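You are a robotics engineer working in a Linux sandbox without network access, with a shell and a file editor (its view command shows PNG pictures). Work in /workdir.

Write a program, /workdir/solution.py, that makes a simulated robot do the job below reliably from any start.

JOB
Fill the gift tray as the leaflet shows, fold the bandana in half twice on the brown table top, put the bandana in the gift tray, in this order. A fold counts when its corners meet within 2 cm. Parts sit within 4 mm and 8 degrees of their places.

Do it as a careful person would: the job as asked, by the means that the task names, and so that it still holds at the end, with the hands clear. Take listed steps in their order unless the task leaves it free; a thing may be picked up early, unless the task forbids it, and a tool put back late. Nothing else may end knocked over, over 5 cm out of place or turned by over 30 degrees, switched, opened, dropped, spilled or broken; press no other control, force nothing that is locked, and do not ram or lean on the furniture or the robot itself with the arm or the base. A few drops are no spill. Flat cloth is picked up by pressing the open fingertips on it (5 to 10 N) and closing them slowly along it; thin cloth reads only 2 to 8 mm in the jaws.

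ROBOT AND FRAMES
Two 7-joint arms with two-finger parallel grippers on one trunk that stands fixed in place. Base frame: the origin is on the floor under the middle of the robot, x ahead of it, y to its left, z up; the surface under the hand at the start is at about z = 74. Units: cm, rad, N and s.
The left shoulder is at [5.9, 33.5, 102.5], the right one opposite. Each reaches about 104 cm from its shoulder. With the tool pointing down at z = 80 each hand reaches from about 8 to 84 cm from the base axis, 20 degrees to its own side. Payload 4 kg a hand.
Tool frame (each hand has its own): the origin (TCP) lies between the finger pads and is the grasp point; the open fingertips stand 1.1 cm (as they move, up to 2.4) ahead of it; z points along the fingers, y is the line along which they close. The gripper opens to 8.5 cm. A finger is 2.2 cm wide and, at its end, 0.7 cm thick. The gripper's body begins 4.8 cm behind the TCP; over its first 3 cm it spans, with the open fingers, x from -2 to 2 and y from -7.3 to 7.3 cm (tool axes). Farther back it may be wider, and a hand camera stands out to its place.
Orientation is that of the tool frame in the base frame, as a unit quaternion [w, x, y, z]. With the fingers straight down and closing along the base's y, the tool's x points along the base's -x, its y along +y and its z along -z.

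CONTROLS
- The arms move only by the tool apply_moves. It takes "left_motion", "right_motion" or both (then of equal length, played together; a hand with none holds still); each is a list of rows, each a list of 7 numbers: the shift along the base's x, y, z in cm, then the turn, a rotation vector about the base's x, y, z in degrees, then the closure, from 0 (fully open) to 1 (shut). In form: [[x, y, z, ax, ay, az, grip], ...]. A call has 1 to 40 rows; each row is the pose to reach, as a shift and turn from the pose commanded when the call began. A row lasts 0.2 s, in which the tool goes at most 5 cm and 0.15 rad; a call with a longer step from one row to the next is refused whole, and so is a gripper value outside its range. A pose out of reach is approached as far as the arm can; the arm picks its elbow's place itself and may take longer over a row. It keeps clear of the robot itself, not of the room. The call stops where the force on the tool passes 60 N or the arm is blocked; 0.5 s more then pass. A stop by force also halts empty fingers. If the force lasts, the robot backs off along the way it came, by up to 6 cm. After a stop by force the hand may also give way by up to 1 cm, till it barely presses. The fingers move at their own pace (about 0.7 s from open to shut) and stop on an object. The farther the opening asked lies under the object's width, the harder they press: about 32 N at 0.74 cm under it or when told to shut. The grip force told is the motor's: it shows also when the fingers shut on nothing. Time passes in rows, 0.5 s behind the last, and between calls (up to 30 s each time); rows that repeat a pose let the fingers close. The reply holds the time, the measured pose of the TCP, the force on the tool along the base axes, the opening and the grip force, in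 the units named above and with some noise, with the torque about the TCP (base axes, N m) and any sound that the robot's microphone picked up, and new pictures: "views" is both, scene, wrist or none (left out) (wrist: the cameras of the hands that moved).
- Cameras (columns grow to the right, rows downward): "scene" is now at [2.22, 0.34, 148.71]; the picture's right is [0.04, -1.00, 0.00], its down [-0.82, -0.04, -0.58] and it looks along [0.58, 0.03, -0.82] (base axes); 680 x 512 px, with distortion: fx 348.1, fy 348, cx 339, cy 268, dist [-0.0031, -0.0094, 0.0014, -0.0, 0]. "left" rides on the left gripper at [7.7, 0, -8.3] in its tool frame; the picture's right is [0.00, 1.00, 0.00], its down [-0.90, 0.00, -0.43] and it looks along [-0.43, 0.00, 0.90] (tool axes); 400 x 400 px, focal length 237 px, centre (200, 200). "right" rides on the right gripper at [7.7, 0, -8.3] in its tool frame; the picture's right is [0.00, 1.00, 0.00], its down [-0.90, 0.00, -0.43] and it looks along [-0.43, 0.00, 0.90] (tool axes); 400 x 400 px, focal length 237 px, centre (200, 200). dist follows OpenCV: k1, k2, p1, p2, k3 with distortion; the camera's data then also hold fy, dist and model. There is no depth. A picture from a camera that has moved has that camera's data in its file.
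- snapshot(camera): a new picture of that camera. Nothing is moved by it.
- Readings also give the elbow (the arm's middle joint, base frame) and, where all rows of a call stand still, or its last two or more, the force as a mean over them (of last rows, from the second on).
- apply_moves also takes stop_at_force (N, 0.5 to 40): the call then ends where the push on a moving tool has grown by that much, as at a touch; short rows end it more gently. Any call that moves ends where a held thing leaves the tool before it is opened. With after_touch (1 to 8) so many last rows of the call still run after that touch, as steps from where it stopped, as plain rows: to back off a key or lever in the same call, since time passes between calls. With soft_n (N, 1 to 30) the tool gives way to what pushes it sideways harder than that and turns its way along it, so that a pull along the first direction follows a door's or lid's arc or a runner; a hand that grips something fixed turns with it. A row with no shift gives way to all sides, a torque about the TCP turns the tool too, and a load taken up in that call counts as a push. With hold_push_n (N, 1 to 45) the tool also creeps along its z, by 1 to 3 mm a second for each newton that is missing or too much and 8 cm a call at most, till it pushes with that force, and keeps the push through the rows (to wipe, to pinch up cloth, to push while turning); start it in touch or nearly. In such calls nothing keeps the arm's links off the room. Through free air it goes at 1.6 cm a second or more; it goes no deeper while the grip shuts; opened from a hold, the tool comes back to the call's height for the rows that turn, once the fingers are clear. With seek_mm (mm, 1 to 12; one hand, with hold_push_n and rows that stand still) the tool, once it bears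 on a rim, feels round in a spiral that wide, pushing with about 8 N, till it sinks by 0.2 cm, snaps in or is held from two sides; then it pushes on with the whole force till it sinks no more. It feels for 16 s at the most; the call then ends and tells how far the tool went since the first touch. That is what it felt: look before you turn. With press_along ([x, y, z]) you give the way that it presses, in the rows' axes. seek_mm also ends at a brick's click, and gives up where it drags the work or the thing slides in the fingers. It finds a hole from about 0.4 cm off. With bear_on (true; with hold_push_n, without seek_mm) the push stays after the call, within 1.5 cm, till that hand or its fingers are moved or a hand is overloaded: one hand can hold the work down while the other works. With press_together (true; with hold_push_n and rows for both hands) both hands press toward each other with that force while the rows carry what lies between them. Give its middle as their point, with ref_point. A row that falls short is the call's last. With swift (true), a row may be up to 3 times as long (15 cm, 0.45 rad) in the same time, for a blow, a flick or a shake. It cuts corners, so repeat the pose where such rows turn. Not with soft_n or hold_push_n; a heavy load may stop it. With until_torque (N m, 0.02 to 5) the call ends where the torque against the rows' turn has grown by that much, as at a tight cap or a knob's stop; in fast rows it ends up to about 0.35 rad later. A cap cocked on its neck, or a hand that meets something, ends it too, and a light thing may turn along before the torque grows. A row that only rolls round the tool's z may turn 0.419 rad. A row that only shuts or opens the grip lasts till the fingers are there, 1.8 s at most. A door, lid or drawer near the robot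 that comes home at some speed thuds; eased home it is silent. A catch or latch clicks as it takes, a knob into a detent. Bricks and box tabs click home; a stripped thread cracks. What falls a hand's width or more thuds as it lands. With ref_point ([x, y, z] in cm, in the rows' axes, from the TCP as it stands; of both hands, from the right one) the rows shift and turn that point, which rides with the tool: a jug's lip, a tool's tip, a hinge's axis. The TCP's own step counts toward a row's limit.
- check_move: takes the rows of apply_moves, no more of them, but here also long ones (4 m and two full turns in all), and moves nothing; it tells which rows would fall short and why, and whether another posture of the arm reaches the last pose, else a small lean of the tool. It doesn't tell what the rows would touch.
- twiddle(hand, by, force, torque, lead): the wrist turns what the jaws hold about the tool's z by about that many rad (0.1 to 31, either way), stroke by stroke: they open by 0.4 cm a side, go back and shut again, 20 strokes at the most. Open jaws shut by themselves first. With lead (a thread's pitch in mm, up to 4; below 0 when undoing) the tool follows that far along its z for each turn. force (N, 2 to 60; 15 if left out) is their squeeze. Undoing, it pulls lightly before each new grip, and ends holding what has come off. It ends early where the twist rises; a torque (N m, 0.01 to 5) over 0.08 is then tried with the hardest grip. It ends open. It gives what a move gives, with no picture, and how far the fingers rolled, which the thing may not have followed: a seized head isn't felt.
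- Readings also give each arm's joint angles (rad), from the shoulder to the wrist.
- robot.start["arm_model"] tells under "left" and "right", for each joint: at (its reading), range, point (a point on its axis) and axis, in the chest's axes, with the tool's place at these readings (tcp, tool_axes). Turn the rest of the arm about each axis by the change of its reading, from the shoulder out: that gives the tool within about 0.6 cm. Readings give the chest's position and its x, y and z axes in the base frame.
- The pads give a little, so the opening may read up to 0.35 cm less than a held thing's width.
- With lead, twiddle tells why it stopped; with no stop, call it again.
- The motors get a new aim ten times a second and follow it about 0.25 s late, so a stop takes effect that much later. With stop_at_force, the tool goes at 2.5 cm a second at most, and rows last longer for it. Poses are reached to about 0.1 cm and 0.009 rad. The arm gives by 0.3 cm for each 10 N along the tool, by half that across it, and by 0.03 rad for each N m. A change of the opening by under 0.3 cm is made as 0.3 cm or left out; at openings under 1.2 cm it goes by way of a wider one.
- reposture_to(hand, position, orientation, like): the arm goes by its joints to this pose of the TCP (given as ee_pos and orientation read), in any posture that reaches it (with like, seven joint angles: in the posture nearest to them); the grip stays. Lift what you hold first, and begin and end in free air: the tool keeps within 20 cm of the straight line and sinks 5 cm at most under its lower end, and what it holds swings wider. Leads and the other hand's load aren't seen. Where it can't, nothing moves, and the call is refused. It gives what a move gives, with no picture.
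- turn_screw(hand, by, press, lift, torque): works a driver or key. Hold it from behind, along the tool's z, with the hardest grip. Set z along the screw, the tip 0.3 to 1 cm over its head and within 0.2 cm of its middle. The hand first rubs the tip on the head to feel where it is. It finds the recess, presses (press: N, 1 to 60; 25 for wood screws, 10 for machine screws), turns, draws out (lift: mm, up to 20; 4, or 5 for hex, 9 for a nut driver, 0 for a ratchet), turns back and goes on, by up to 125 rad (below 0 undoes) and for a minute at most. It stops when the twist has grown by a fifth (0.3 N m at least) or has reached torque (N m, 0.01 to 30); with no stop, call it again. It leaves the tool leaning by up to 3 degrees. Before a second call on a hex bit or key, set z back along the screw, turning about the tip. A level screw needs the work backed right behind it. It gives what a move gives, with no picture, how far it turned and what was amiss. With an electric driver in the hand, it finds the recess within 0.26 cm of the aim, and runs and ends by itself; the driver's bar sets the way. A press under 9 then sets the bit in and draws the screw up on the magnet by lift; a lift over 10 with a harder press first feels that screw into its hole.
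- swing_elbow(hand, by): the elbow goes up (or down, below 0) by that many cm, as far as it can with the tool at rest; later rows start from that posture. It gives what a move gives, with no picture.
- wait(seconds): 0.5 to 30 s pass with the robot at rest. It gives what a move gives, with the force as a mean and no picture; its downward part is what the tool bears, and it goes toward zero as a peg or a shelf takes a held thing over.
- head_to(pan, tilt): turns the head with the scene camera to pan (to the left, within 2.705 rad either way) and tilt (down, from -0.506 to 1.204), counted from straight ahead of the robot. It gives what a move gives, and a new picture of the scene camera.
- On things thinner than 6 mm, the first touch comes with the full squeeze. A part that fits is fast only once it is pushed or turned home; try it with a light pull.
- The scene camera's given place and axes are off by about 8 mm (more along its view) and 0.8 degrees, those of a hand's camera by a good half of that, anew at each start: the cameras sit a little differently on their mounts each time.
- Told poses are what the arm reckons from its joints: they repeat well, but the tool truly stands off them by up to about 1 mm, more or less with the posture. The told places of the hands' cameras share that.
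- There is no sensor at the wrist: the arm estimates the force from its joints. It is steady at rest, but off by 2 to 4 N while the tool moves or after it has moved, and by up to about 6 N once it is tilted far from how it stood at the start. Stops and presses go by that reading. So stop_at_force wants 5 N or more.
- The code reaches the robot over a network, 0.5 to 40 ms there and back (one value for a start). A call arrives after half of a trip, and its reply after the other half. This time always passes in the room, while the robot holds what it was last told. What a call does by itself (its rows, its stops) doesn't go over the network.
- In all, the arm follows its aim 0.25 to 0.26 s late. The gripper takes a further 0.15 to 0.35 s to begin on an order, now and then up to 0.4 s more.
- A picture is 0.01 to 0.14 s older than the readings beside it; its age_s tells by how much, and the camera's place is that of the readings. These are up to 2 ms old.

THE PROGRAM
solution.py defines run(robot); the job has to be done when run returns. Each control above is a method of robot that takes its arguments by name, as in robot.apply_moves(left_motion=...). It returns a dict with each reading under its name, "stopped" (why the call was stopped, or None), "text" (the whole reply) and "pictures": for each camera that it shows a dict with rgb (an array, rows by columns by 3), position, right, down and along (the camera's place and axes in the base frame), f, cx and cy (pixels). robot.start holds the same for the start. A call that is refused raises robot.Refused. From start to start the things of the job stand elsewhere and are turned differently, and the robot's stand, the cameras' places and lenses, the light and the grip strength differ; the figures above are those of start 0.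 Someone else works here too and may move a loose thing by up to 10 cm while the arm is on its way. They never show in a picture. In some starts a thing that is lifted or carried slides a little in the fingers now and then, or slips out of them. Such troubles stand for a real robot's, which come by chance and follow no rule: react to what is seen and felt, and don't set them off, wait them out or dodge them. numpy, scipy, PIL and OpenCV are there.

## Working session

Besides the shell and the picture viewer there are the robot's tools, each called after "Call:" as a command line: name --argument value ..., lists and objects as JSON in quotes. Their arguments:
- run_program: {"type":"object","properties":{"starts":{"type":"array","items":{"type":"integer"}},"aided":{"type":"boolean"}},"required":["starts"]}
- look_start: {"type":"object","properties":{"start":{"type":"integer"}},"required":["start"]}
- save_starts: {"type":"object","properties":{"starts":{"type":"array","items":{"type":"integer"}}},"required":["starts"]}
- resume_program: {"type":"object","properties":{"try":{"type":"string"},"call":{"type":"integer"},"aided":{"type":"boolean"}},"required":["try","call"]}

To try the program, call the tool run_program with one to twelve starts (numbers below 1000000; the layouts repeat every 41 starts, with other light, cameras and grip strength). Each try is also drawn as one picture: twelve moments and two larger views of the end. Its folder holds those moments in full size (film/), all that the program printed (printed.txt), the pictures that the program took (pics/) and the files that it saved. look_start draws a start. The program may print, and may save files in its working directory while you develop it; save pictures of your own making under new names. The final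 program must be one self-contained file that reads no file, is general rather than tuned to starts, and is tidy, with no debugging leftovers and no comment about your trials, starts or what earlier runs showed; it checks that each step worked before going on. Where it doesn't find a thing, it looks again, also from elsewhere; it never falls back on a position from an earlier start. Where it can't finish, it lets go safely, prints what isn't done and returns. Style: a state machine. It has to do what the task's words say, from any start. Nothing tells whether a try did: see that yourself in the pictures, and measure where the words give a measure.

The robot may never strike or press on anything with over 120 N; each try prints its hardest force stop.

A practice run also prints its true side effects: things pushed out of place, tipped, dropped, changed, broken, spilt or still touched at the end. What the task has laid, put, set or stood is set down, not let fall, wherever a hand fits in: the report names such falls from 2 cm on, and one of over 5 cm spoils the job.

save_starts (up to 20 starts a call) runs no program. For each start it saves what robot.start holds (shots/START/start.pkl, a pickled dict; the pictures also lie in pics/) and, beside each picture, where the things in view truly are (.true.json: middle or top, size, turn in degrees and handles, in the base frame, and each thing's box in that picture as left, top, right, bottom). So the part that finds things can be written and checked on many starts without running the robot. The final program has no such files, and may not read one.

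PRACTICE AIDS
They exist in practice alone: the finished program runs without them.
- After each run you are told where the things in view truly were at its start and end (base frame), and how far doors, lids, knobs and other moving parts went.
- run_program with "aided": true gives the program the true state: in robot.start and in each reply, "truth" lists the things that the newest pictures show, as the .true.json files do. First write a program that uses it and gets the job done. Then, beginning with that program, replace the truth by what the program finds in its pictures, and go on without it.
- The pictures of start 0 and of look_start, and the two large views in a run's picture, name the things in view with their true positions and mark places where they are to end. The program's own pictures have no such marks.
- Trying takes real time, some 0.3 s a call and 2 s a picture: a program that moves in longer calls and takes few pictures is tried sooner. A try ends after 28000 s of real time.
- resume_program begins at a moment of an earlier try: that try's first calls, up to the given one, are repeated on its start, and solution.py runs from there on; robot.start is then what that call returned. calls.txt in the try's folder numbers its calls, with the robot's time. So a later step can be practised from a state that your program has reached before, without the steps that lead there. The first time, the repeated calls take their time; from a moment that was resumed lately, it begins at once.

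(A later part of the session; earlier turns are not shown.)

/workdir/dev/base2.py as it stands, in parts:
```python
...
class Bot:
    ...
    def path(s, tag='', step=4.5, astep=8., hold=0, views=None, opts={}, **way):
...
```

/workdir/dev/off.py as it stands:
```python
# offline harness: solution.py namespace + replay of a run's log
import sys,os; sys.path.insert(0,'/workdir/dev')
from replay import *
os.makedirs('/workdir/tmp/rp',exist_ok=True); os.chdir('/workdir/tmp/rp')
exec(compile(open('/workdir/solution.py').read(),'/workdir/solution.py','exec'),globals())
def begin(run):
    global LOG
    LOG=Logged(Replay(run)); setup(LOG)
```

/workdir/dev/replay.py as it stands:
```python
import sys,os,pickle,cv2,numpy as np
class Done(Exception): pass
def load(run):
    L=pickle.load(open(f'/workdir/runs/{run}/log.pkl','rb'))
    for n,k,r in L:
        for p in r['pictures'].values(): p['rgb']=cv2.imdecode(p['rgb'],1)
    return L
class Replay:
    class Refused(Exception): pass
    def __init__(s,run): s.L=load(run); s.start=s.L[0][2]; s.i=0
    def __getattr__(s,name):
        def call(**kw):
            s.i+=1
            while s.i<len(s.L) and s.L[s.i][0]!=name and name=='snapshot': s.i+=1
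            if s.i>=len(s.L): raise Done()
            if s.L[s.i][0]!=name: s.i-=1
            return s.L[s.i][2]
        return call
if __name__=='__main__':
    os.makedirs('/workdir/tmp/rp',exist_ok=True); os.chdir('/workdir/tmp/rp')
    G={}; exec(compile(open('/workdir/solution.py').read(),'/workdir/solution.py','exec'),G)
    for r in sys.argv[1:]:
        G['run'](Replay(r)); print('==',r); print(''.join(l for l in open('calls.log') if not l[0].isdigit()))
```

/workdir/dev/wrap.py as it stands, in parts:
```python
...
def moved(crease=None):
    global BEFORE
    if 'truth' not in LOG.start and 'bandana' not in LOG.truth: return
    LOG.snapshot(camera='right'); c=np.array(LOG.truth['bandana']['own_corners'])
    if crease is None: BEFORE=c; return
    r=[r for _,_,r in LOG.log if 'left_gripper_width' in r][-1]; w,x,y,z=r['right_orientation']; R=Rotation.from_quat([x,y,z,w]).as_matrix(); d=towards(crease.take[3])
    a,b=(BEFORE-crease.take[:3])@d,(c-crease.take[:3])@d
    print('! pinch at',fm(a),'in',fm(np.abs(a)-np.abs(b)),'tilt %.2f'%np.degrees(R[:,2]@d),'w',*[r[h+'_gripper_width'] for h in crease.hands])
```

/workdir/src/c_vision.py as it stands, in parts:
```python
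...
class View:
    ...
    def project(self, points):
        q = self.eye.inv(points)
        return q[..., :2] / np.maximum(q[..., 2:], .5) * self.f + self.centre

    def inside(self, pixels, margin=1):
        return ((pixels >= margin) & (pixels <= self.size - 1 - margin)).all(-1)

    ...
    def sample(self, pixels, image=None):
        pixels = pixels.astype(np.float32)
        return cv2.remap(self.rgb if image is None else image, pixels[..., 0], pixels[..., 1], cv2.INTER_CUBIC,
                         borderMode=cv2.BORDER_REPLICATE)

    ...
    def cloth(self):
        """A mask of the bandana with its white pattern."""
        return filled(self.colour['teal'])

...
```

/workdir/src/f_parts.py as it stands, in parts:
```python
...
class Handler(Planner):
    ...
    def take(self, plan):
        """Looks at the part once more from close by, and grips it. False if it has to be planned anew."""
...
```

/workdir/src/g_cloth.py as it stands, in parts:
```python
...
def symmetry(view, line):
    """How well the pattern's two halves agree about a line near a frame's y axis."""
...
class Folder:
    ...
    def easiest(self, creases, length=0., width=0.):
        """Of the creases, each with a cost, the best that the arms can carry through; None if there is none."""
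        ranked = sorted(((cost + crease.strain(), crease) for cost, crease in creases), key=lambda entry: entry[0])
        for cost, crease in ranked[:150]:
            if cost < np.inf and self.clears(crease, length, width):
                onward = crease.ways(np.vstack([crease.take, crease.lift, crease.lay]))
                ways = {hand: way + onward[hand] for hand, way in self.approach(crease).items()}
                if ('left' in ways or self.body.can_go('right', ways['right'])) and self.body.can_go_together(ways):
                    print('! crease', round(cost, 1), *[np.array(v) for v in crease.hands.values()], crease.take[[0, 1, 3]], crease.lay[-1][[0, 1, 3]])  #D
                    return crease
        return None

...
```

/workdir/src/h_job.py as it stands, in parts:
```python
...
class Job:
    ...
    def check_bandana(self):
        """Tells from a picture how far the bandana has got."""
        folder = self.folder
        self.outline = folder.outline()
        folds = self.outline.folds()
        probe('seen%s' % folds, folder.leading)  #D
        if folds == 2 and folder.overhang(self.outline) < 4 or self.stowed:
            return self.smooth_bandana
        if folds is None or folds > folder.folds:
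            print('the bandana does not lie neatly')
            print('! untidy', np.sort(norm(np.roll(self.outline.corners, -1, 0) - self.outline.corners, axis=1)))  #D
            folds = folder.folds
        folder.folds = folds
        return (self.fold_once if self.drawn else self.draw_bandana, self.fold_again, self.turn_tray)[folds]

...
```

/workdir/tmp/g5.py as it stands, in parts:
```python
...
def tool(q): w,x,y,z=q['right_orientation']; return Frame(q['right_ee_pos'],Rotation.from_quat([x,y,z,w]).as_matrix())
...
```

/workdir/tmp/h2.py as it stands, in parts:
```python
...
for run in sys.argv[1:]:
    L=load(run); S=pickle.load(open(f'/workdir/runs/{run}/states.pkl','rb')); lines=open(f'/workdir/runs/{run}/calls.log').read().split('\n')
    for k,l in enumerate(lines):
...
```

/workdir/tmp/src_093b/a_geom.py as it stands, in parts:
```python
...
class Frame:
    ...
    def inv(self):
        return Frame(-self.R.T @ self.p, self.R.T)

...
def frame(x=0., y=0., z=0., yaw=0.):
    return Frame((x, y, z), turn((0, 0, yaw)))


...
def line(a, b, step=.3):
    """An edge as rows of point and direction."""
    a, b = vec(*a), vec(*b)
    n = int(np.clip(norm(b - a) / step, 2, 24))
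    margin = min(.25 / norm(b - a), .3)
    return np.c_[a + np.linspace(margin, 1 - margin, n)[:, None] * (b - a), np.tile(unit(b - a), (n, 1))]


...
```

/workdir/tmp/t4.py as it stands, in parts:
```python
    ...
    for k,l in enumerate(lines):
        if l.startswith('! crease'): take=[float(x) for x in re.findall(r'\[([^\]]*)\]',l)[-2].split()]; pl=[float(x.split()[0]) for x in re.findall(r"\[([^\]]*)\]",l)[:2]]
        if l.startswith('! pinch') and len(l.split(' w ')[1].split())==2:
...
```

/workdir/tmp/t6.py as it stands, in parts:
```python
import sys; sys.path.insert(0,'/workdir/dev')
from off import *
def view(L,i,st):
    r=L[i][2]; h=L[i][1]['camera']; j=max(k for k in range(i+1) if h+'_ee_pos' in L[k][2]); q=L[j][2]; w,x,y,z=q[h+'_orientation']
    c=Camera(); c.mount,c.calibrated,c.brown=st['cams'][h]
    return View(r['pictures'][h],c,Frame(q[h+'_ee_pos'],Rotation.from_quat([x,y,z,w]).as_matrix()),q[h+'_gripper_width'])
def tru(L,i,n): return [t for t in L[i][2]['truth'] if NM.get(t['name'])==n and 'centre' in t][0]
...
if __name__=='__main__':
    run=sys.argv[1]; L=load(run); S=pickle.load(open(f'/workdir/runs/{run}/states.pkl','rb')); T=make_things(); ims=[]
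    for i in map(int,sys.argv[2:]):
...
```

View /workdir/tmp/m.png

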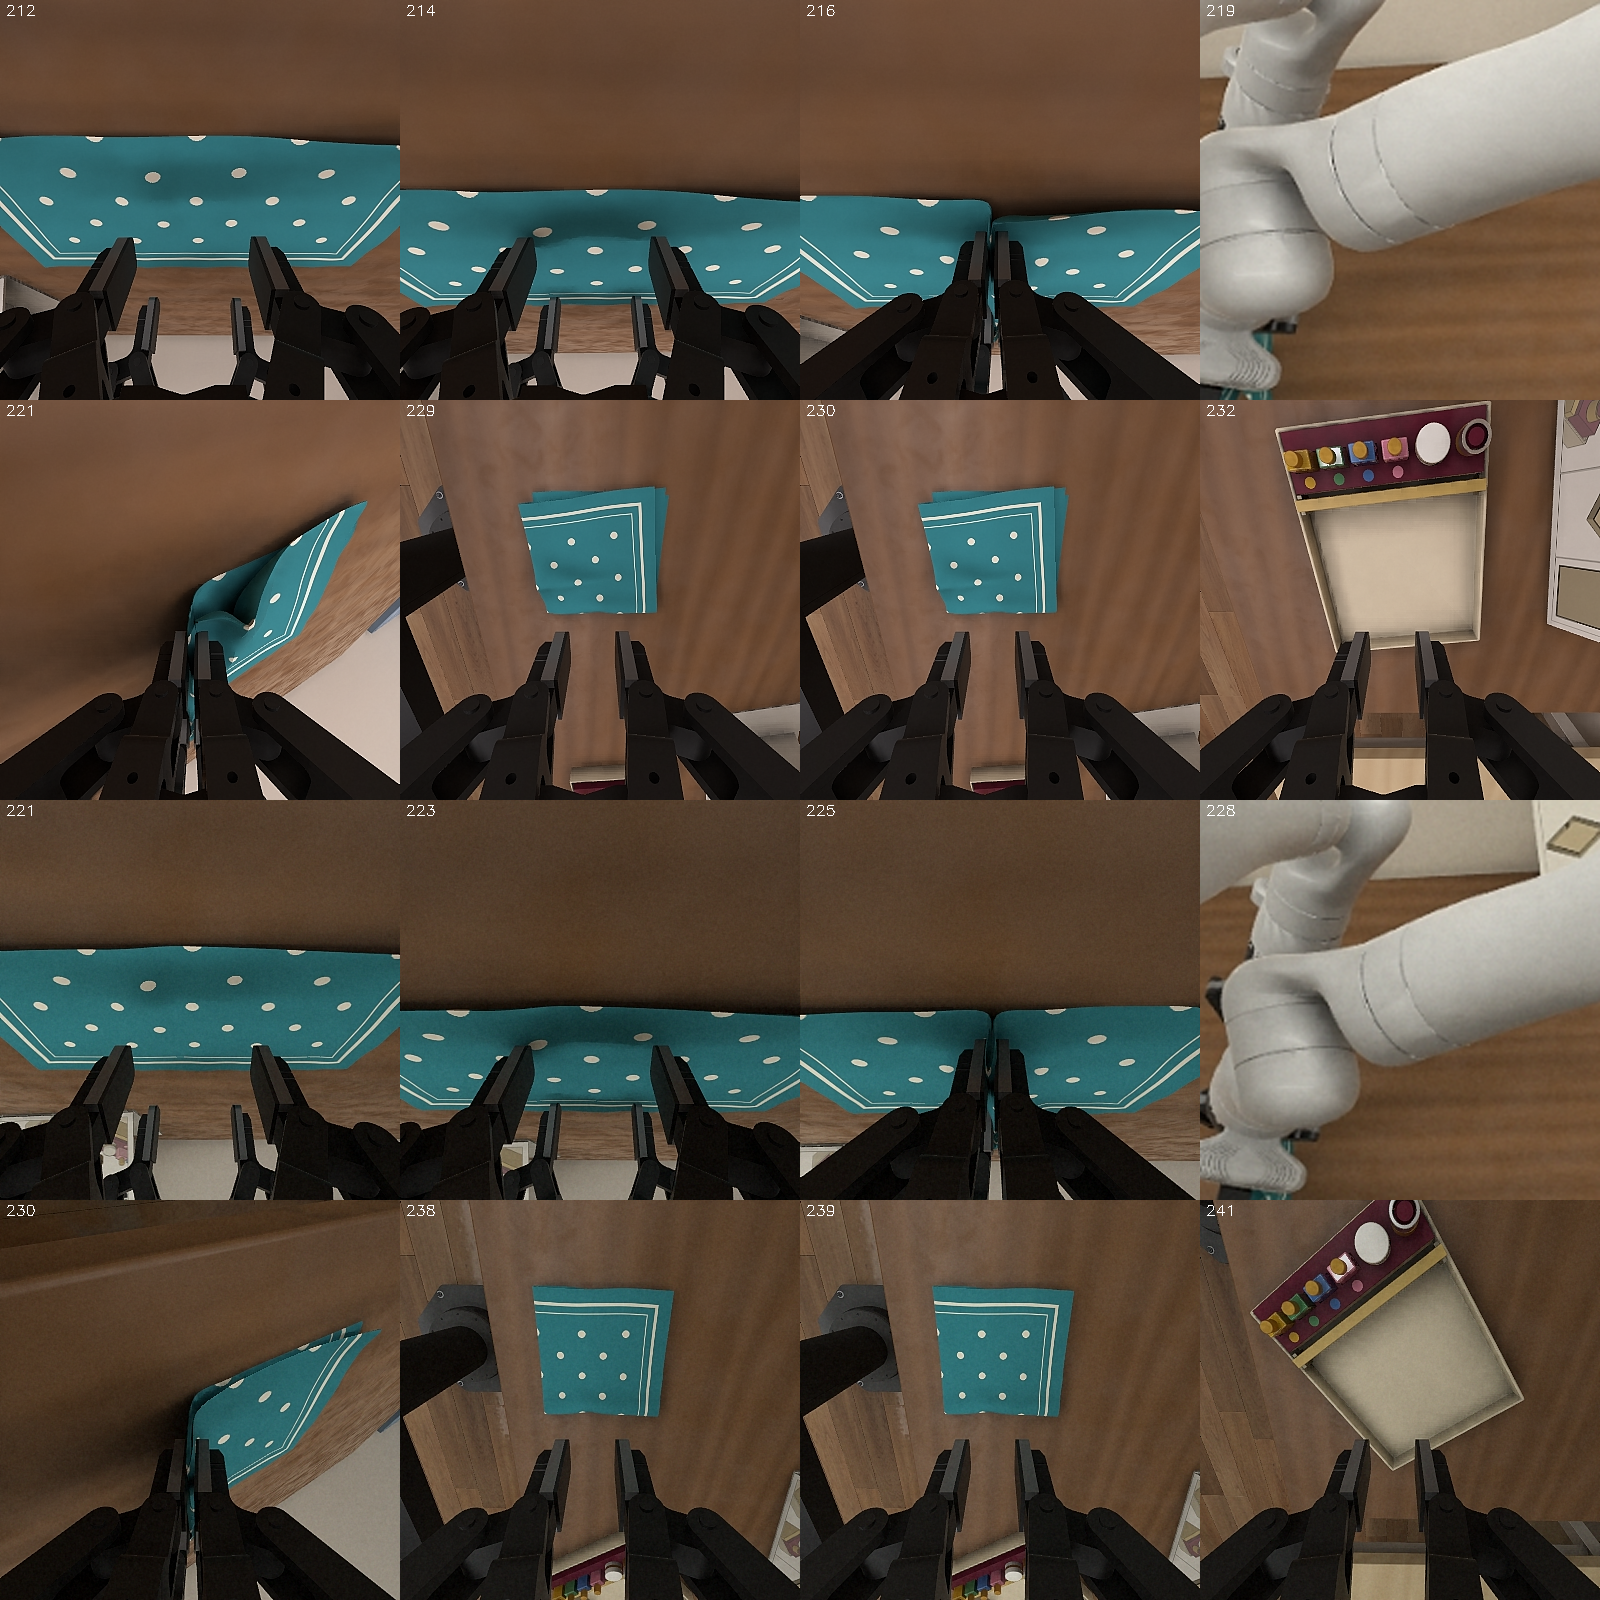

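```bash
cd /workdir; cat > tmp/c1.py <<'E'
import sys,re,glob,io,contextlib; sys.path.insert(0,'/workdir/dev'); sys.path.insert(0,'/workdir/tmp')
from off import *
from t6 import *
ims=[]
for d in sorted(glob.glob('/workdir/runs/1[012]*/calls.log')):
    run=d.split('/')[-2]; lines=open(d).read().split('\n'); L=None; on=False
    for k,l in enumerate(lines):
        if l.startswith('STATE'): on='fold_again' in l
        if on and l.startswith('! crease'): take=[float(x) for x in re.findall(r'\[([^\]]*)\]',l)[2].split()]; place=float(re.findall(r'\[([^\]]*)\]',l)[1].split()[0])
        if on and l.startswith('! pinch at'):
            if L is None: L=load(run); S=pickle.load(open(f'/workdir/runs/{run}/states.pkl','rb'))
            i=int(lines[k-1].split()[0]); st=S[max(q for q in S if q<=i)]; v=view(L,i,st); line=frame(take[0],take[1],74.2,take[2])
            with contextlib.redirect_stdout(io.StringIO()) as b: symmetry(v,line@frame(0,place,.2))
            xs=np.arange(1.5,8.1,.5); ys=np.arange(-12,-4,.05); E=[]
            for side in (1,-1):
                pts=line([[(side*x,y,.3) for y in ys] for x in xs]); m=v.sample(v.project(pts),v.cloth().astype(np.float32))>.5; E.append(np.where(v.inside(v.project(pts[:,len(ys)//2])),ys[m.argmax(1)],np.nan))
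            res=[x for x in lines[k+1:k+24] if x.startswith(('! seen','! undo'))][:1]
            print(run,i,b.getvalue()[6:-1],np.round(E[0]-E[1],2)[:11:2],l[l.index(' w '):],res[0][2:60] if res else '')
            im=cv2.resize(np.clip(v.rgb,0,255).astype(np.uint8)[150:330,:,::-1],None,fx=1,fy=1).copy(); cv2.putText(im,run[4:]+' %d'%i,(5,15),0,.5,(255,255,255),1); ims.append(im)
while len(ims)%4: ims.append(ims[0]*0)
cv2.imwrite('/workdir/tmp/m.png',np.vstack([np.hstack(ims[i:i+4]) for i in range(0,len(ims),4)][-9:]))
E
python3 tmp/c1.py
```

```text
110_start103 258 -0.3 -0.12 1.00 [-0.1   0.05 -0.15 -0.15 -0.1  -0.1 ]  w 0.37 0.37 
110_start47 249 -0.2 -0.12 0.99 [ 0.    0.1  -0.55 -0.35 -0.3  -0.3 ]  w 0.68 0.32 
111_start111 230 1.4 0.16 0.98 [0.35 0.1  1.2  0.55 0.65 0.6 ]  w 0.4 0.32 
111_start41 236 -1.0 -0.12 1.00 [-0.25 -0.1  -0.25 -0.2  -0.2  -0.25]  w 0.36 0.36 
111_start74 225 -0.6 0.00 0.99 [-0.15 -0.3  -0.25 -0.3  -0.4  -0.45]  w 0.36 0.36 seen2 0.7 al 0.2 0.0 -0.4 0.1 sd 0.1 0.2 -0.1 -0.3 top 75.
111_start99 290 -1.0 -0.24 0.86 [-1.35 -1.6  -2.4  -2.5  -3.25 -2.5 ]  w 0.35 0.32 undo [0.35, 0.32]
111_start99 309 -2.6 -0.28 0.95 [-1.6  -1.05 -2.3  -1.25 -0.95 -0.65]  w 0.35 0.32 undo [0.35, 0.32]
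111_start99 328 -2.4 -0.32 0.48 [-0.7   0.   -1.35 -1.4  -1.75 -2.1 ]  w 0.4 0.32 undo [0.4, 0.32]
111_start99 347 -2.2 -0.04 0.99 [-1.05 -0.3  -1.4  -0.7  -0.65 -0.6 ]  w 0.4 0.32 undo [0.4, 0.32]
111_start99 366 -1.0 -0.08 0.98 [-0.35  0.25 -0.85 -0.25 -0.3  -0.3 ]  w 0.35 0.67 seen2 0.7 al 0.3 0.1 -0.4 0.1 sd -0.0 0.2 -0.0 -0.1 top 76
112_start10 219 -1.6 -1.24 0.58 [-2.3  -2.55 -3.5  -3.45 -3.2  -2.65]  w 0.42 0.3 undo [0.42, 0.3]
112_start10 239 -3.4 -0.04 0.98 [-0.95 -0.75 -1.55 -1.25 -1.2  -1.35]  w 0.34 0.34 undo [0.34, 0.34]
112_start10 258 -4.8 1.16 0.66 [-1.5  -1.9  -2.35 -2.2  -2.25 -2.2 ]  w 0.34 0.3 undo [0.34, 0.3]
112_start10 277 -2.1 0.00 0.99 [-1.55 -1.4  -2.   -1.65 -1.7  -1.6 ]  w 0.42 0.3 undo [0.42, 0.3]
112_start10 297 2.9 -1.20 0.52 [-1.7  -2.   -2.9  -3.15 -3.2  -3.  ]  w 0.42 0.3 seen2 1.1 al 0.4 0.2 -0.7 0.1 sd 0.1 0.2 -0.2 -0.1 top 75.
112_start11 263 1.1 0.00 0.99 [0.2  0.4  0.25 0.35 0.35 0.45]  w 0.41 0.35 seen2 0.9 al 0.3 0.0 -0.5 0.2 sd 0.1 0.2 -0.2 -0.2 top 76.
112_start12 204 0.3 0.08 0.99 [-0.15  0.15  0.1   0.   -0.1  -0.2 ]  w 0.36 0.28 
112_start13 234 -0.5 0.00 0.99 [ 0.    0.2  -0.55 -0.3  -0.4  -0.5 ]  w 0.36 0.36 seen2 0.8 al 0.3 -0.1 -0.4 0.2 sd 0.2 0.1 -0.2 -0.2 top 76
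112_start15 203 0.3 0.00 0.99 [0.05 0.35 0.2  0.25 0.1  0.05]  w 0.36 0.36 
121_start206 412 -0.2 0.08 0.99 [-0.3   0.   -0.05  0.    0.    0.05]  w 0.4 0.36 seen2 1.2 al 0.3 0.3 -0.8 0.2 sd 0.1 0.3 -0.2 -0.2 top 76.
121_start207 225 0.2 0.00 0.99 [-0.1   0.1   0.2   0.25  0.35  0.4 ]  w 0.36 0.36 seen2 0.9 al 0.3 0.1 -0.5 0.2 sd 0.1 0.2 -0.1 -0.2 top 76.
121_start213 216 -0.5 0.12 0.99 [-1.35 -1.15 -1.75 -1.3  -1.2  -1.2 ]  w 0.38 0.32 seenNone 2.6 al 0.3 0.1 -0.7 0.2 sd 1.2 -0.7 -1.2 0.8 top 
121_start230 264 0.8 -0.04 0.98 [0.1  0.3  0.3  0.3  0.25 0.2 ]  w 0.36 0.33 seen2 0.9 al 0.2 0.0 -0.5 0.2 sd 0.1 0.2 -0.1 -0.3 top 76.
121_start237 224 -0.2 -0.08 1.00 [0.2  0.6  0.1  0.1  0.05 0.1 ]  w 0.35 0.41 seen2 0.8 al 0.2 0.1 -0.5 0.1 sd -0.1 0.3 -0.1 -0.2 top 75
```

View /workdir/tmp/m.png

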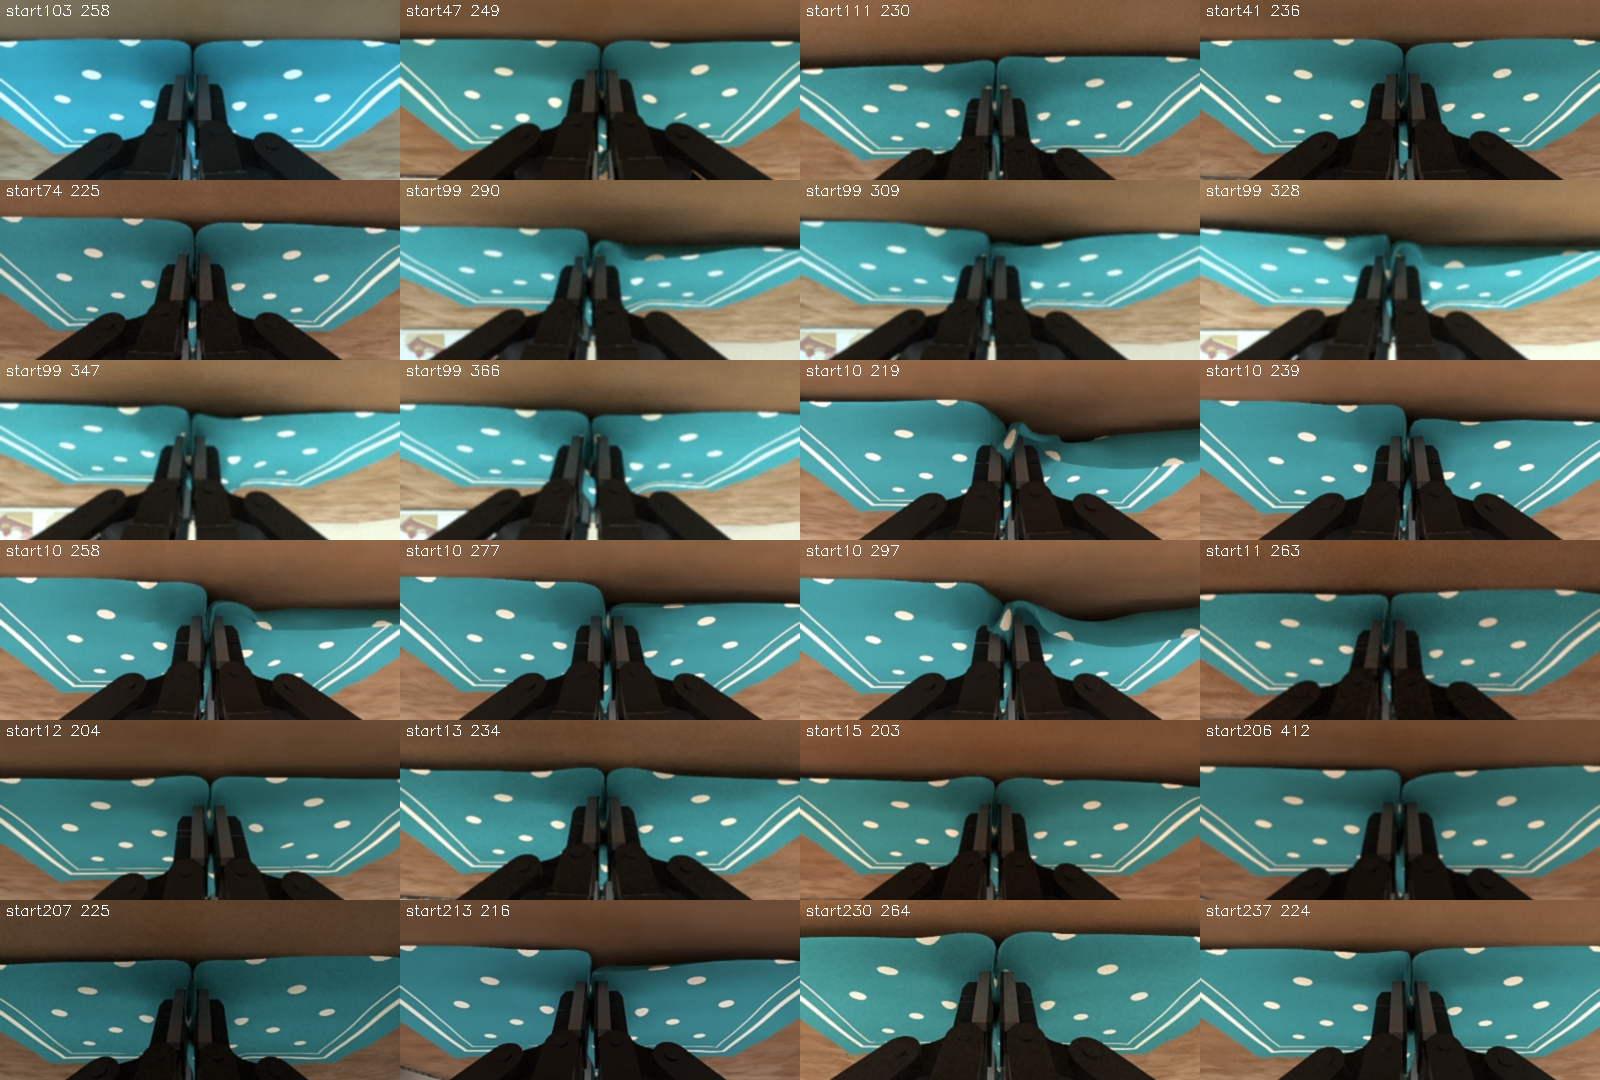

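```bash
cd /workdir; cat > tmp/c2.py <<'E'
import sys,re,glob,io,contextlib; sys.path.insert(0,'/workdir/dev'); sys.path.insert(0,'/workdir/tmp')
from off import *
from t6 import *
for run in sys.argv[1:]:
    d=f'/workdir/runs/{run}/calls.log'; lines=open(d).read().split('\n'); L=load(run); S=pickle.load(open(f'/workdir/runs/{run}/states.pkl','rb')); on=False; name=''
    H={}
    for k,l in enumerate(lines):
        if l.startswith('STATE'): on='fold_again' in l; name=' '.join(l.split()[2:-1])
        if l.startswith('  held'):
            i=int([x for x in lines[k-2:k] if x[0].isdigit()][-1].split()[0]); st=S[max(q for q in S if q<=i)]
            try: H.setdefault(name,[]).append(view(L,i,st).tool.inv(tru(L,i,name)['centre'])[2])
            except Exception: pass
        if on and l.startswith('! crease'): take=[float(x) for x in re.findall(r'\[([^\]]*)\]',l)[2].split()]
        if on and ' snaps ' in l and 'take' in globals():
            i=int(l.split()[0]); c=np.array(tru(L,i,'bandana')['own_corners']); q=[r for _,_,r in L[:i+1] if 'left_ee_pos' in r][-1]
            p=np.array(q['left_ee_pos']); f=frame(p[0],p[1],74,take[2]); print(i,*f.inv(c),tru(L,i,'bandana')['top_z'])
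    print(run,{k:round(np.ptp(v),2) for k,v in H.items()}); del take
E
python3 tmp/c2.py 121_start213 121_start207 121_start230 121_start206 121_start237; python3 - <<'E'
import sys; sys.path.insert(0,'/workdir/dev')
from replay import *
L=load('121_start213'); print([t for t in L[216][2]['truth'] if t['name']=='bandana'])
ims=[]
for run in ('121_start213','112_start10','111_start99','121_start207'):
    L=load(run); lines=open(f'/workdir/runs/{run}/calls.log').read().split('\n'); k=[i for i,l in enumerate(lines) if l.startswith('STATE fold_again')][0]
    idx=[int(l.split()[0]) for l in lines[k-4:k+16] if ' snaps ' in l][:4]; row=[]
    for i in idx:
        p=list(L[i][2]['pictures'].values())[0]['rgb'][:,:,::-1].copy(); cv2.putText(p,run+' %d'%i,(5,15),0,.5,(255,255,255),1); row.append(p)
    ims.append(np.hstack(row))
cv2.imwrite('/workdir/tmp/m.png',np.vstack(ims))
E
```

```text
212 [-16.93   3.59   0.1 ] [16.47  3.31  0.2 ] [16.67  3.61  0.4 ] [-16.83   3.89   0.3 ] 75.0
214 [-16.76   3.52   0.1 ] [16.64  3.24  0.2 ] [16.84  3.54  0.4 ] [-16.66   3.82   0.3 ] 75.0
216 [-13.91   3.82   0.1 ] [14.09  3.38  0.2 ] [14.19  3.68  0.4 ] [-13.71   4.11   0.3 ] 77.5
219 [-2.04  1.13  2.5 ] [-1.52  3.32  2.1 ] [-0.92  3.82  2.3 ] [-2.54  1.53  2.9 ] 92.7
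221 [-15.31   1.94   0.3 ] [-15.1    3.84   0.1 ] [-14.2    4.23   0.1 ] [-15.41   2.34   0.6 ] 77.3
121_start213 {'divider': np.float64(0.07), 'insert': np.float64(0.05), 'yellow': np.float64(0.06), 'green': np.float64(0.0), 'blue': np.float64(0.03), 'pink': np.float64(0.09), 'pot': np.float64(0.06), 'gold ring': np.float64(0.08), 'silver ring': np.float64(0.09)}
221 [-16.56   3.69   0.1 ] [16.84  3.29  0.2 ] [16.95  3.69  0.4 ] [-16.65   3.99   0.3 ] 75.0
223 [-16.53   3.66   0.1 ] [16.87  3.26  0.2 ] [16.98  3.66  0.4 ] [-16.62   3.96   0.3 ] 75.0
225 [-13.91   3.9    0.1 ] [14.09  3.68  0.2 ] [13.99  4.08  0.3 ] [-13.81   4.2    0.3 ] 77.4
228 [-2.22  3.45  2.3 ] [-2.02  3.55  2.2 ] [-1.51  3.84  2.2 ] [-2.41  3.96  3.  ] 92.8
230 [-15.22   3.99   0.3 ] [-15.02   3.88   0.1 ] [-14.42   4.17   0.1 ] [-15.12   4.28   0.6 ] 77.4
121_start207 {'divider': np.float64(0.01), 'insert': np.float64(0.02), 'yellow': np.float64(0.06), 'green': np.float64(0.05), 'blue': np.float64(0.03), 'pink': np.float64(0.71), 'pot': np.float64(0.06), 'gold ring': np.float64(0.07), 'silver ring': np.float64(0.04)}
260 [-16.55   3.41   0.1 ] [16.85  3.14  0.2 ] [16.95  3.44  0.5 ] [-16.55   3.81   0.3 ] 75.2
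262 [-16.65   3.51   0.1 ] [16.75  3.25  0.2 ] [16.85  3.54  0.5 ] [-16.65   3.91   0.3 ] 75.2
264 [-14.07   3.36   0.1 ] [14.03  3.56  0.2 ] [13.93  3.86  0.5 ] [-14.07   3.76   0.3 ] 77.4
267 [-2.03  3.11  2.3 ] [-1.82  3.31  2.1 ] [-0.92  3.6   2.1 ] [-2.52  3.72  2.7 ] 92.7
269 [-15.26   3.64   0.3 ] [-15.06   3.54   0.1 ] [-14.56   3.93   0.1 ] [-15.26   4.04   0.6 ] 77.5
121_start230 {'divider': np.float64(0.27), 'insert': np.float64(0.06), 'yellow': np.float64(0.7), 'green': np.float64(0.02), 'blue': np.float64(0.04), 'pink': np.float64(0.03), 'pot': np.float64(0.04), 'gold ring': np.float64(0.06), 'silver ring': np.float64(0.09)}
408 [-16.6    3.26   0.1 ] [16.8   2.96  0.2 ] [16.9   3.36  0.4 ] [-16.6    3.66   0.3 ] 75.0
410 [-16.76   3.25   0.1 ] [16.64  2.95  0.2 ] [16.74  3.35  0.4 ] [-16.76   3.65   0.3 ] 75.0
412 [-14.15   3.52   0.1 ] [13.95  3.36  0.2 ] [13.95  3.66  0.4 ] [-14.05   3.82   0.3 ] 77.3
415 [-1.74  3.19  2.2 ] [-0.94  3.18  2.2 ] [-0.24  3.57  2.4 ] [-1.94  3.59  2.6 ] 93.0
417 [-15.31   3.69   0.2 ] [-15.21   3.49   0.1 ] [-14.1    3.98   0.1 ] [-15.1    3.99   0.6 ] 77.4
[{'name': 'bandana', 'centre': [61.5, 4.1, 74.4], 'corners': [[53.1, 18.2, 74.8], [52.8, -10.0, 74.2], [69.5, -10.0, 74.4], [69.7, 17.9, 74.3]], 'top_z': 77.5, 'own_corners': [[69.4, 18.1, 74.1], [69.2, -9.9, 74.2], [69.5, -10.0, 74.4], [69.7, 17.9, 74.3]], 'lies_open': 0.42}]Traceback (most recent call last):
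  File "/workdir/tmp/c2.py", line 17, in <module>
    print(run,{k:round(np.ptp(v),2) for k,v in H.items()}); del take
                       ~~~~~~^^^
    return _methods._ptp(a, axis=axis, out=out, **kwargs)
           ~~~~~~~~~~~~~^^^^^^^^^^^^^^^^^^^^^^^^^^^^^^^^^
    umr_maximum(a, axis, None, out, keepdims),
    ~~~~~~~~~~~^^^^^^^^^^^^^^^^^^^^^^^^^^^^^^
ValueError: zero-size array to reduction operation maximum which has no identity
```

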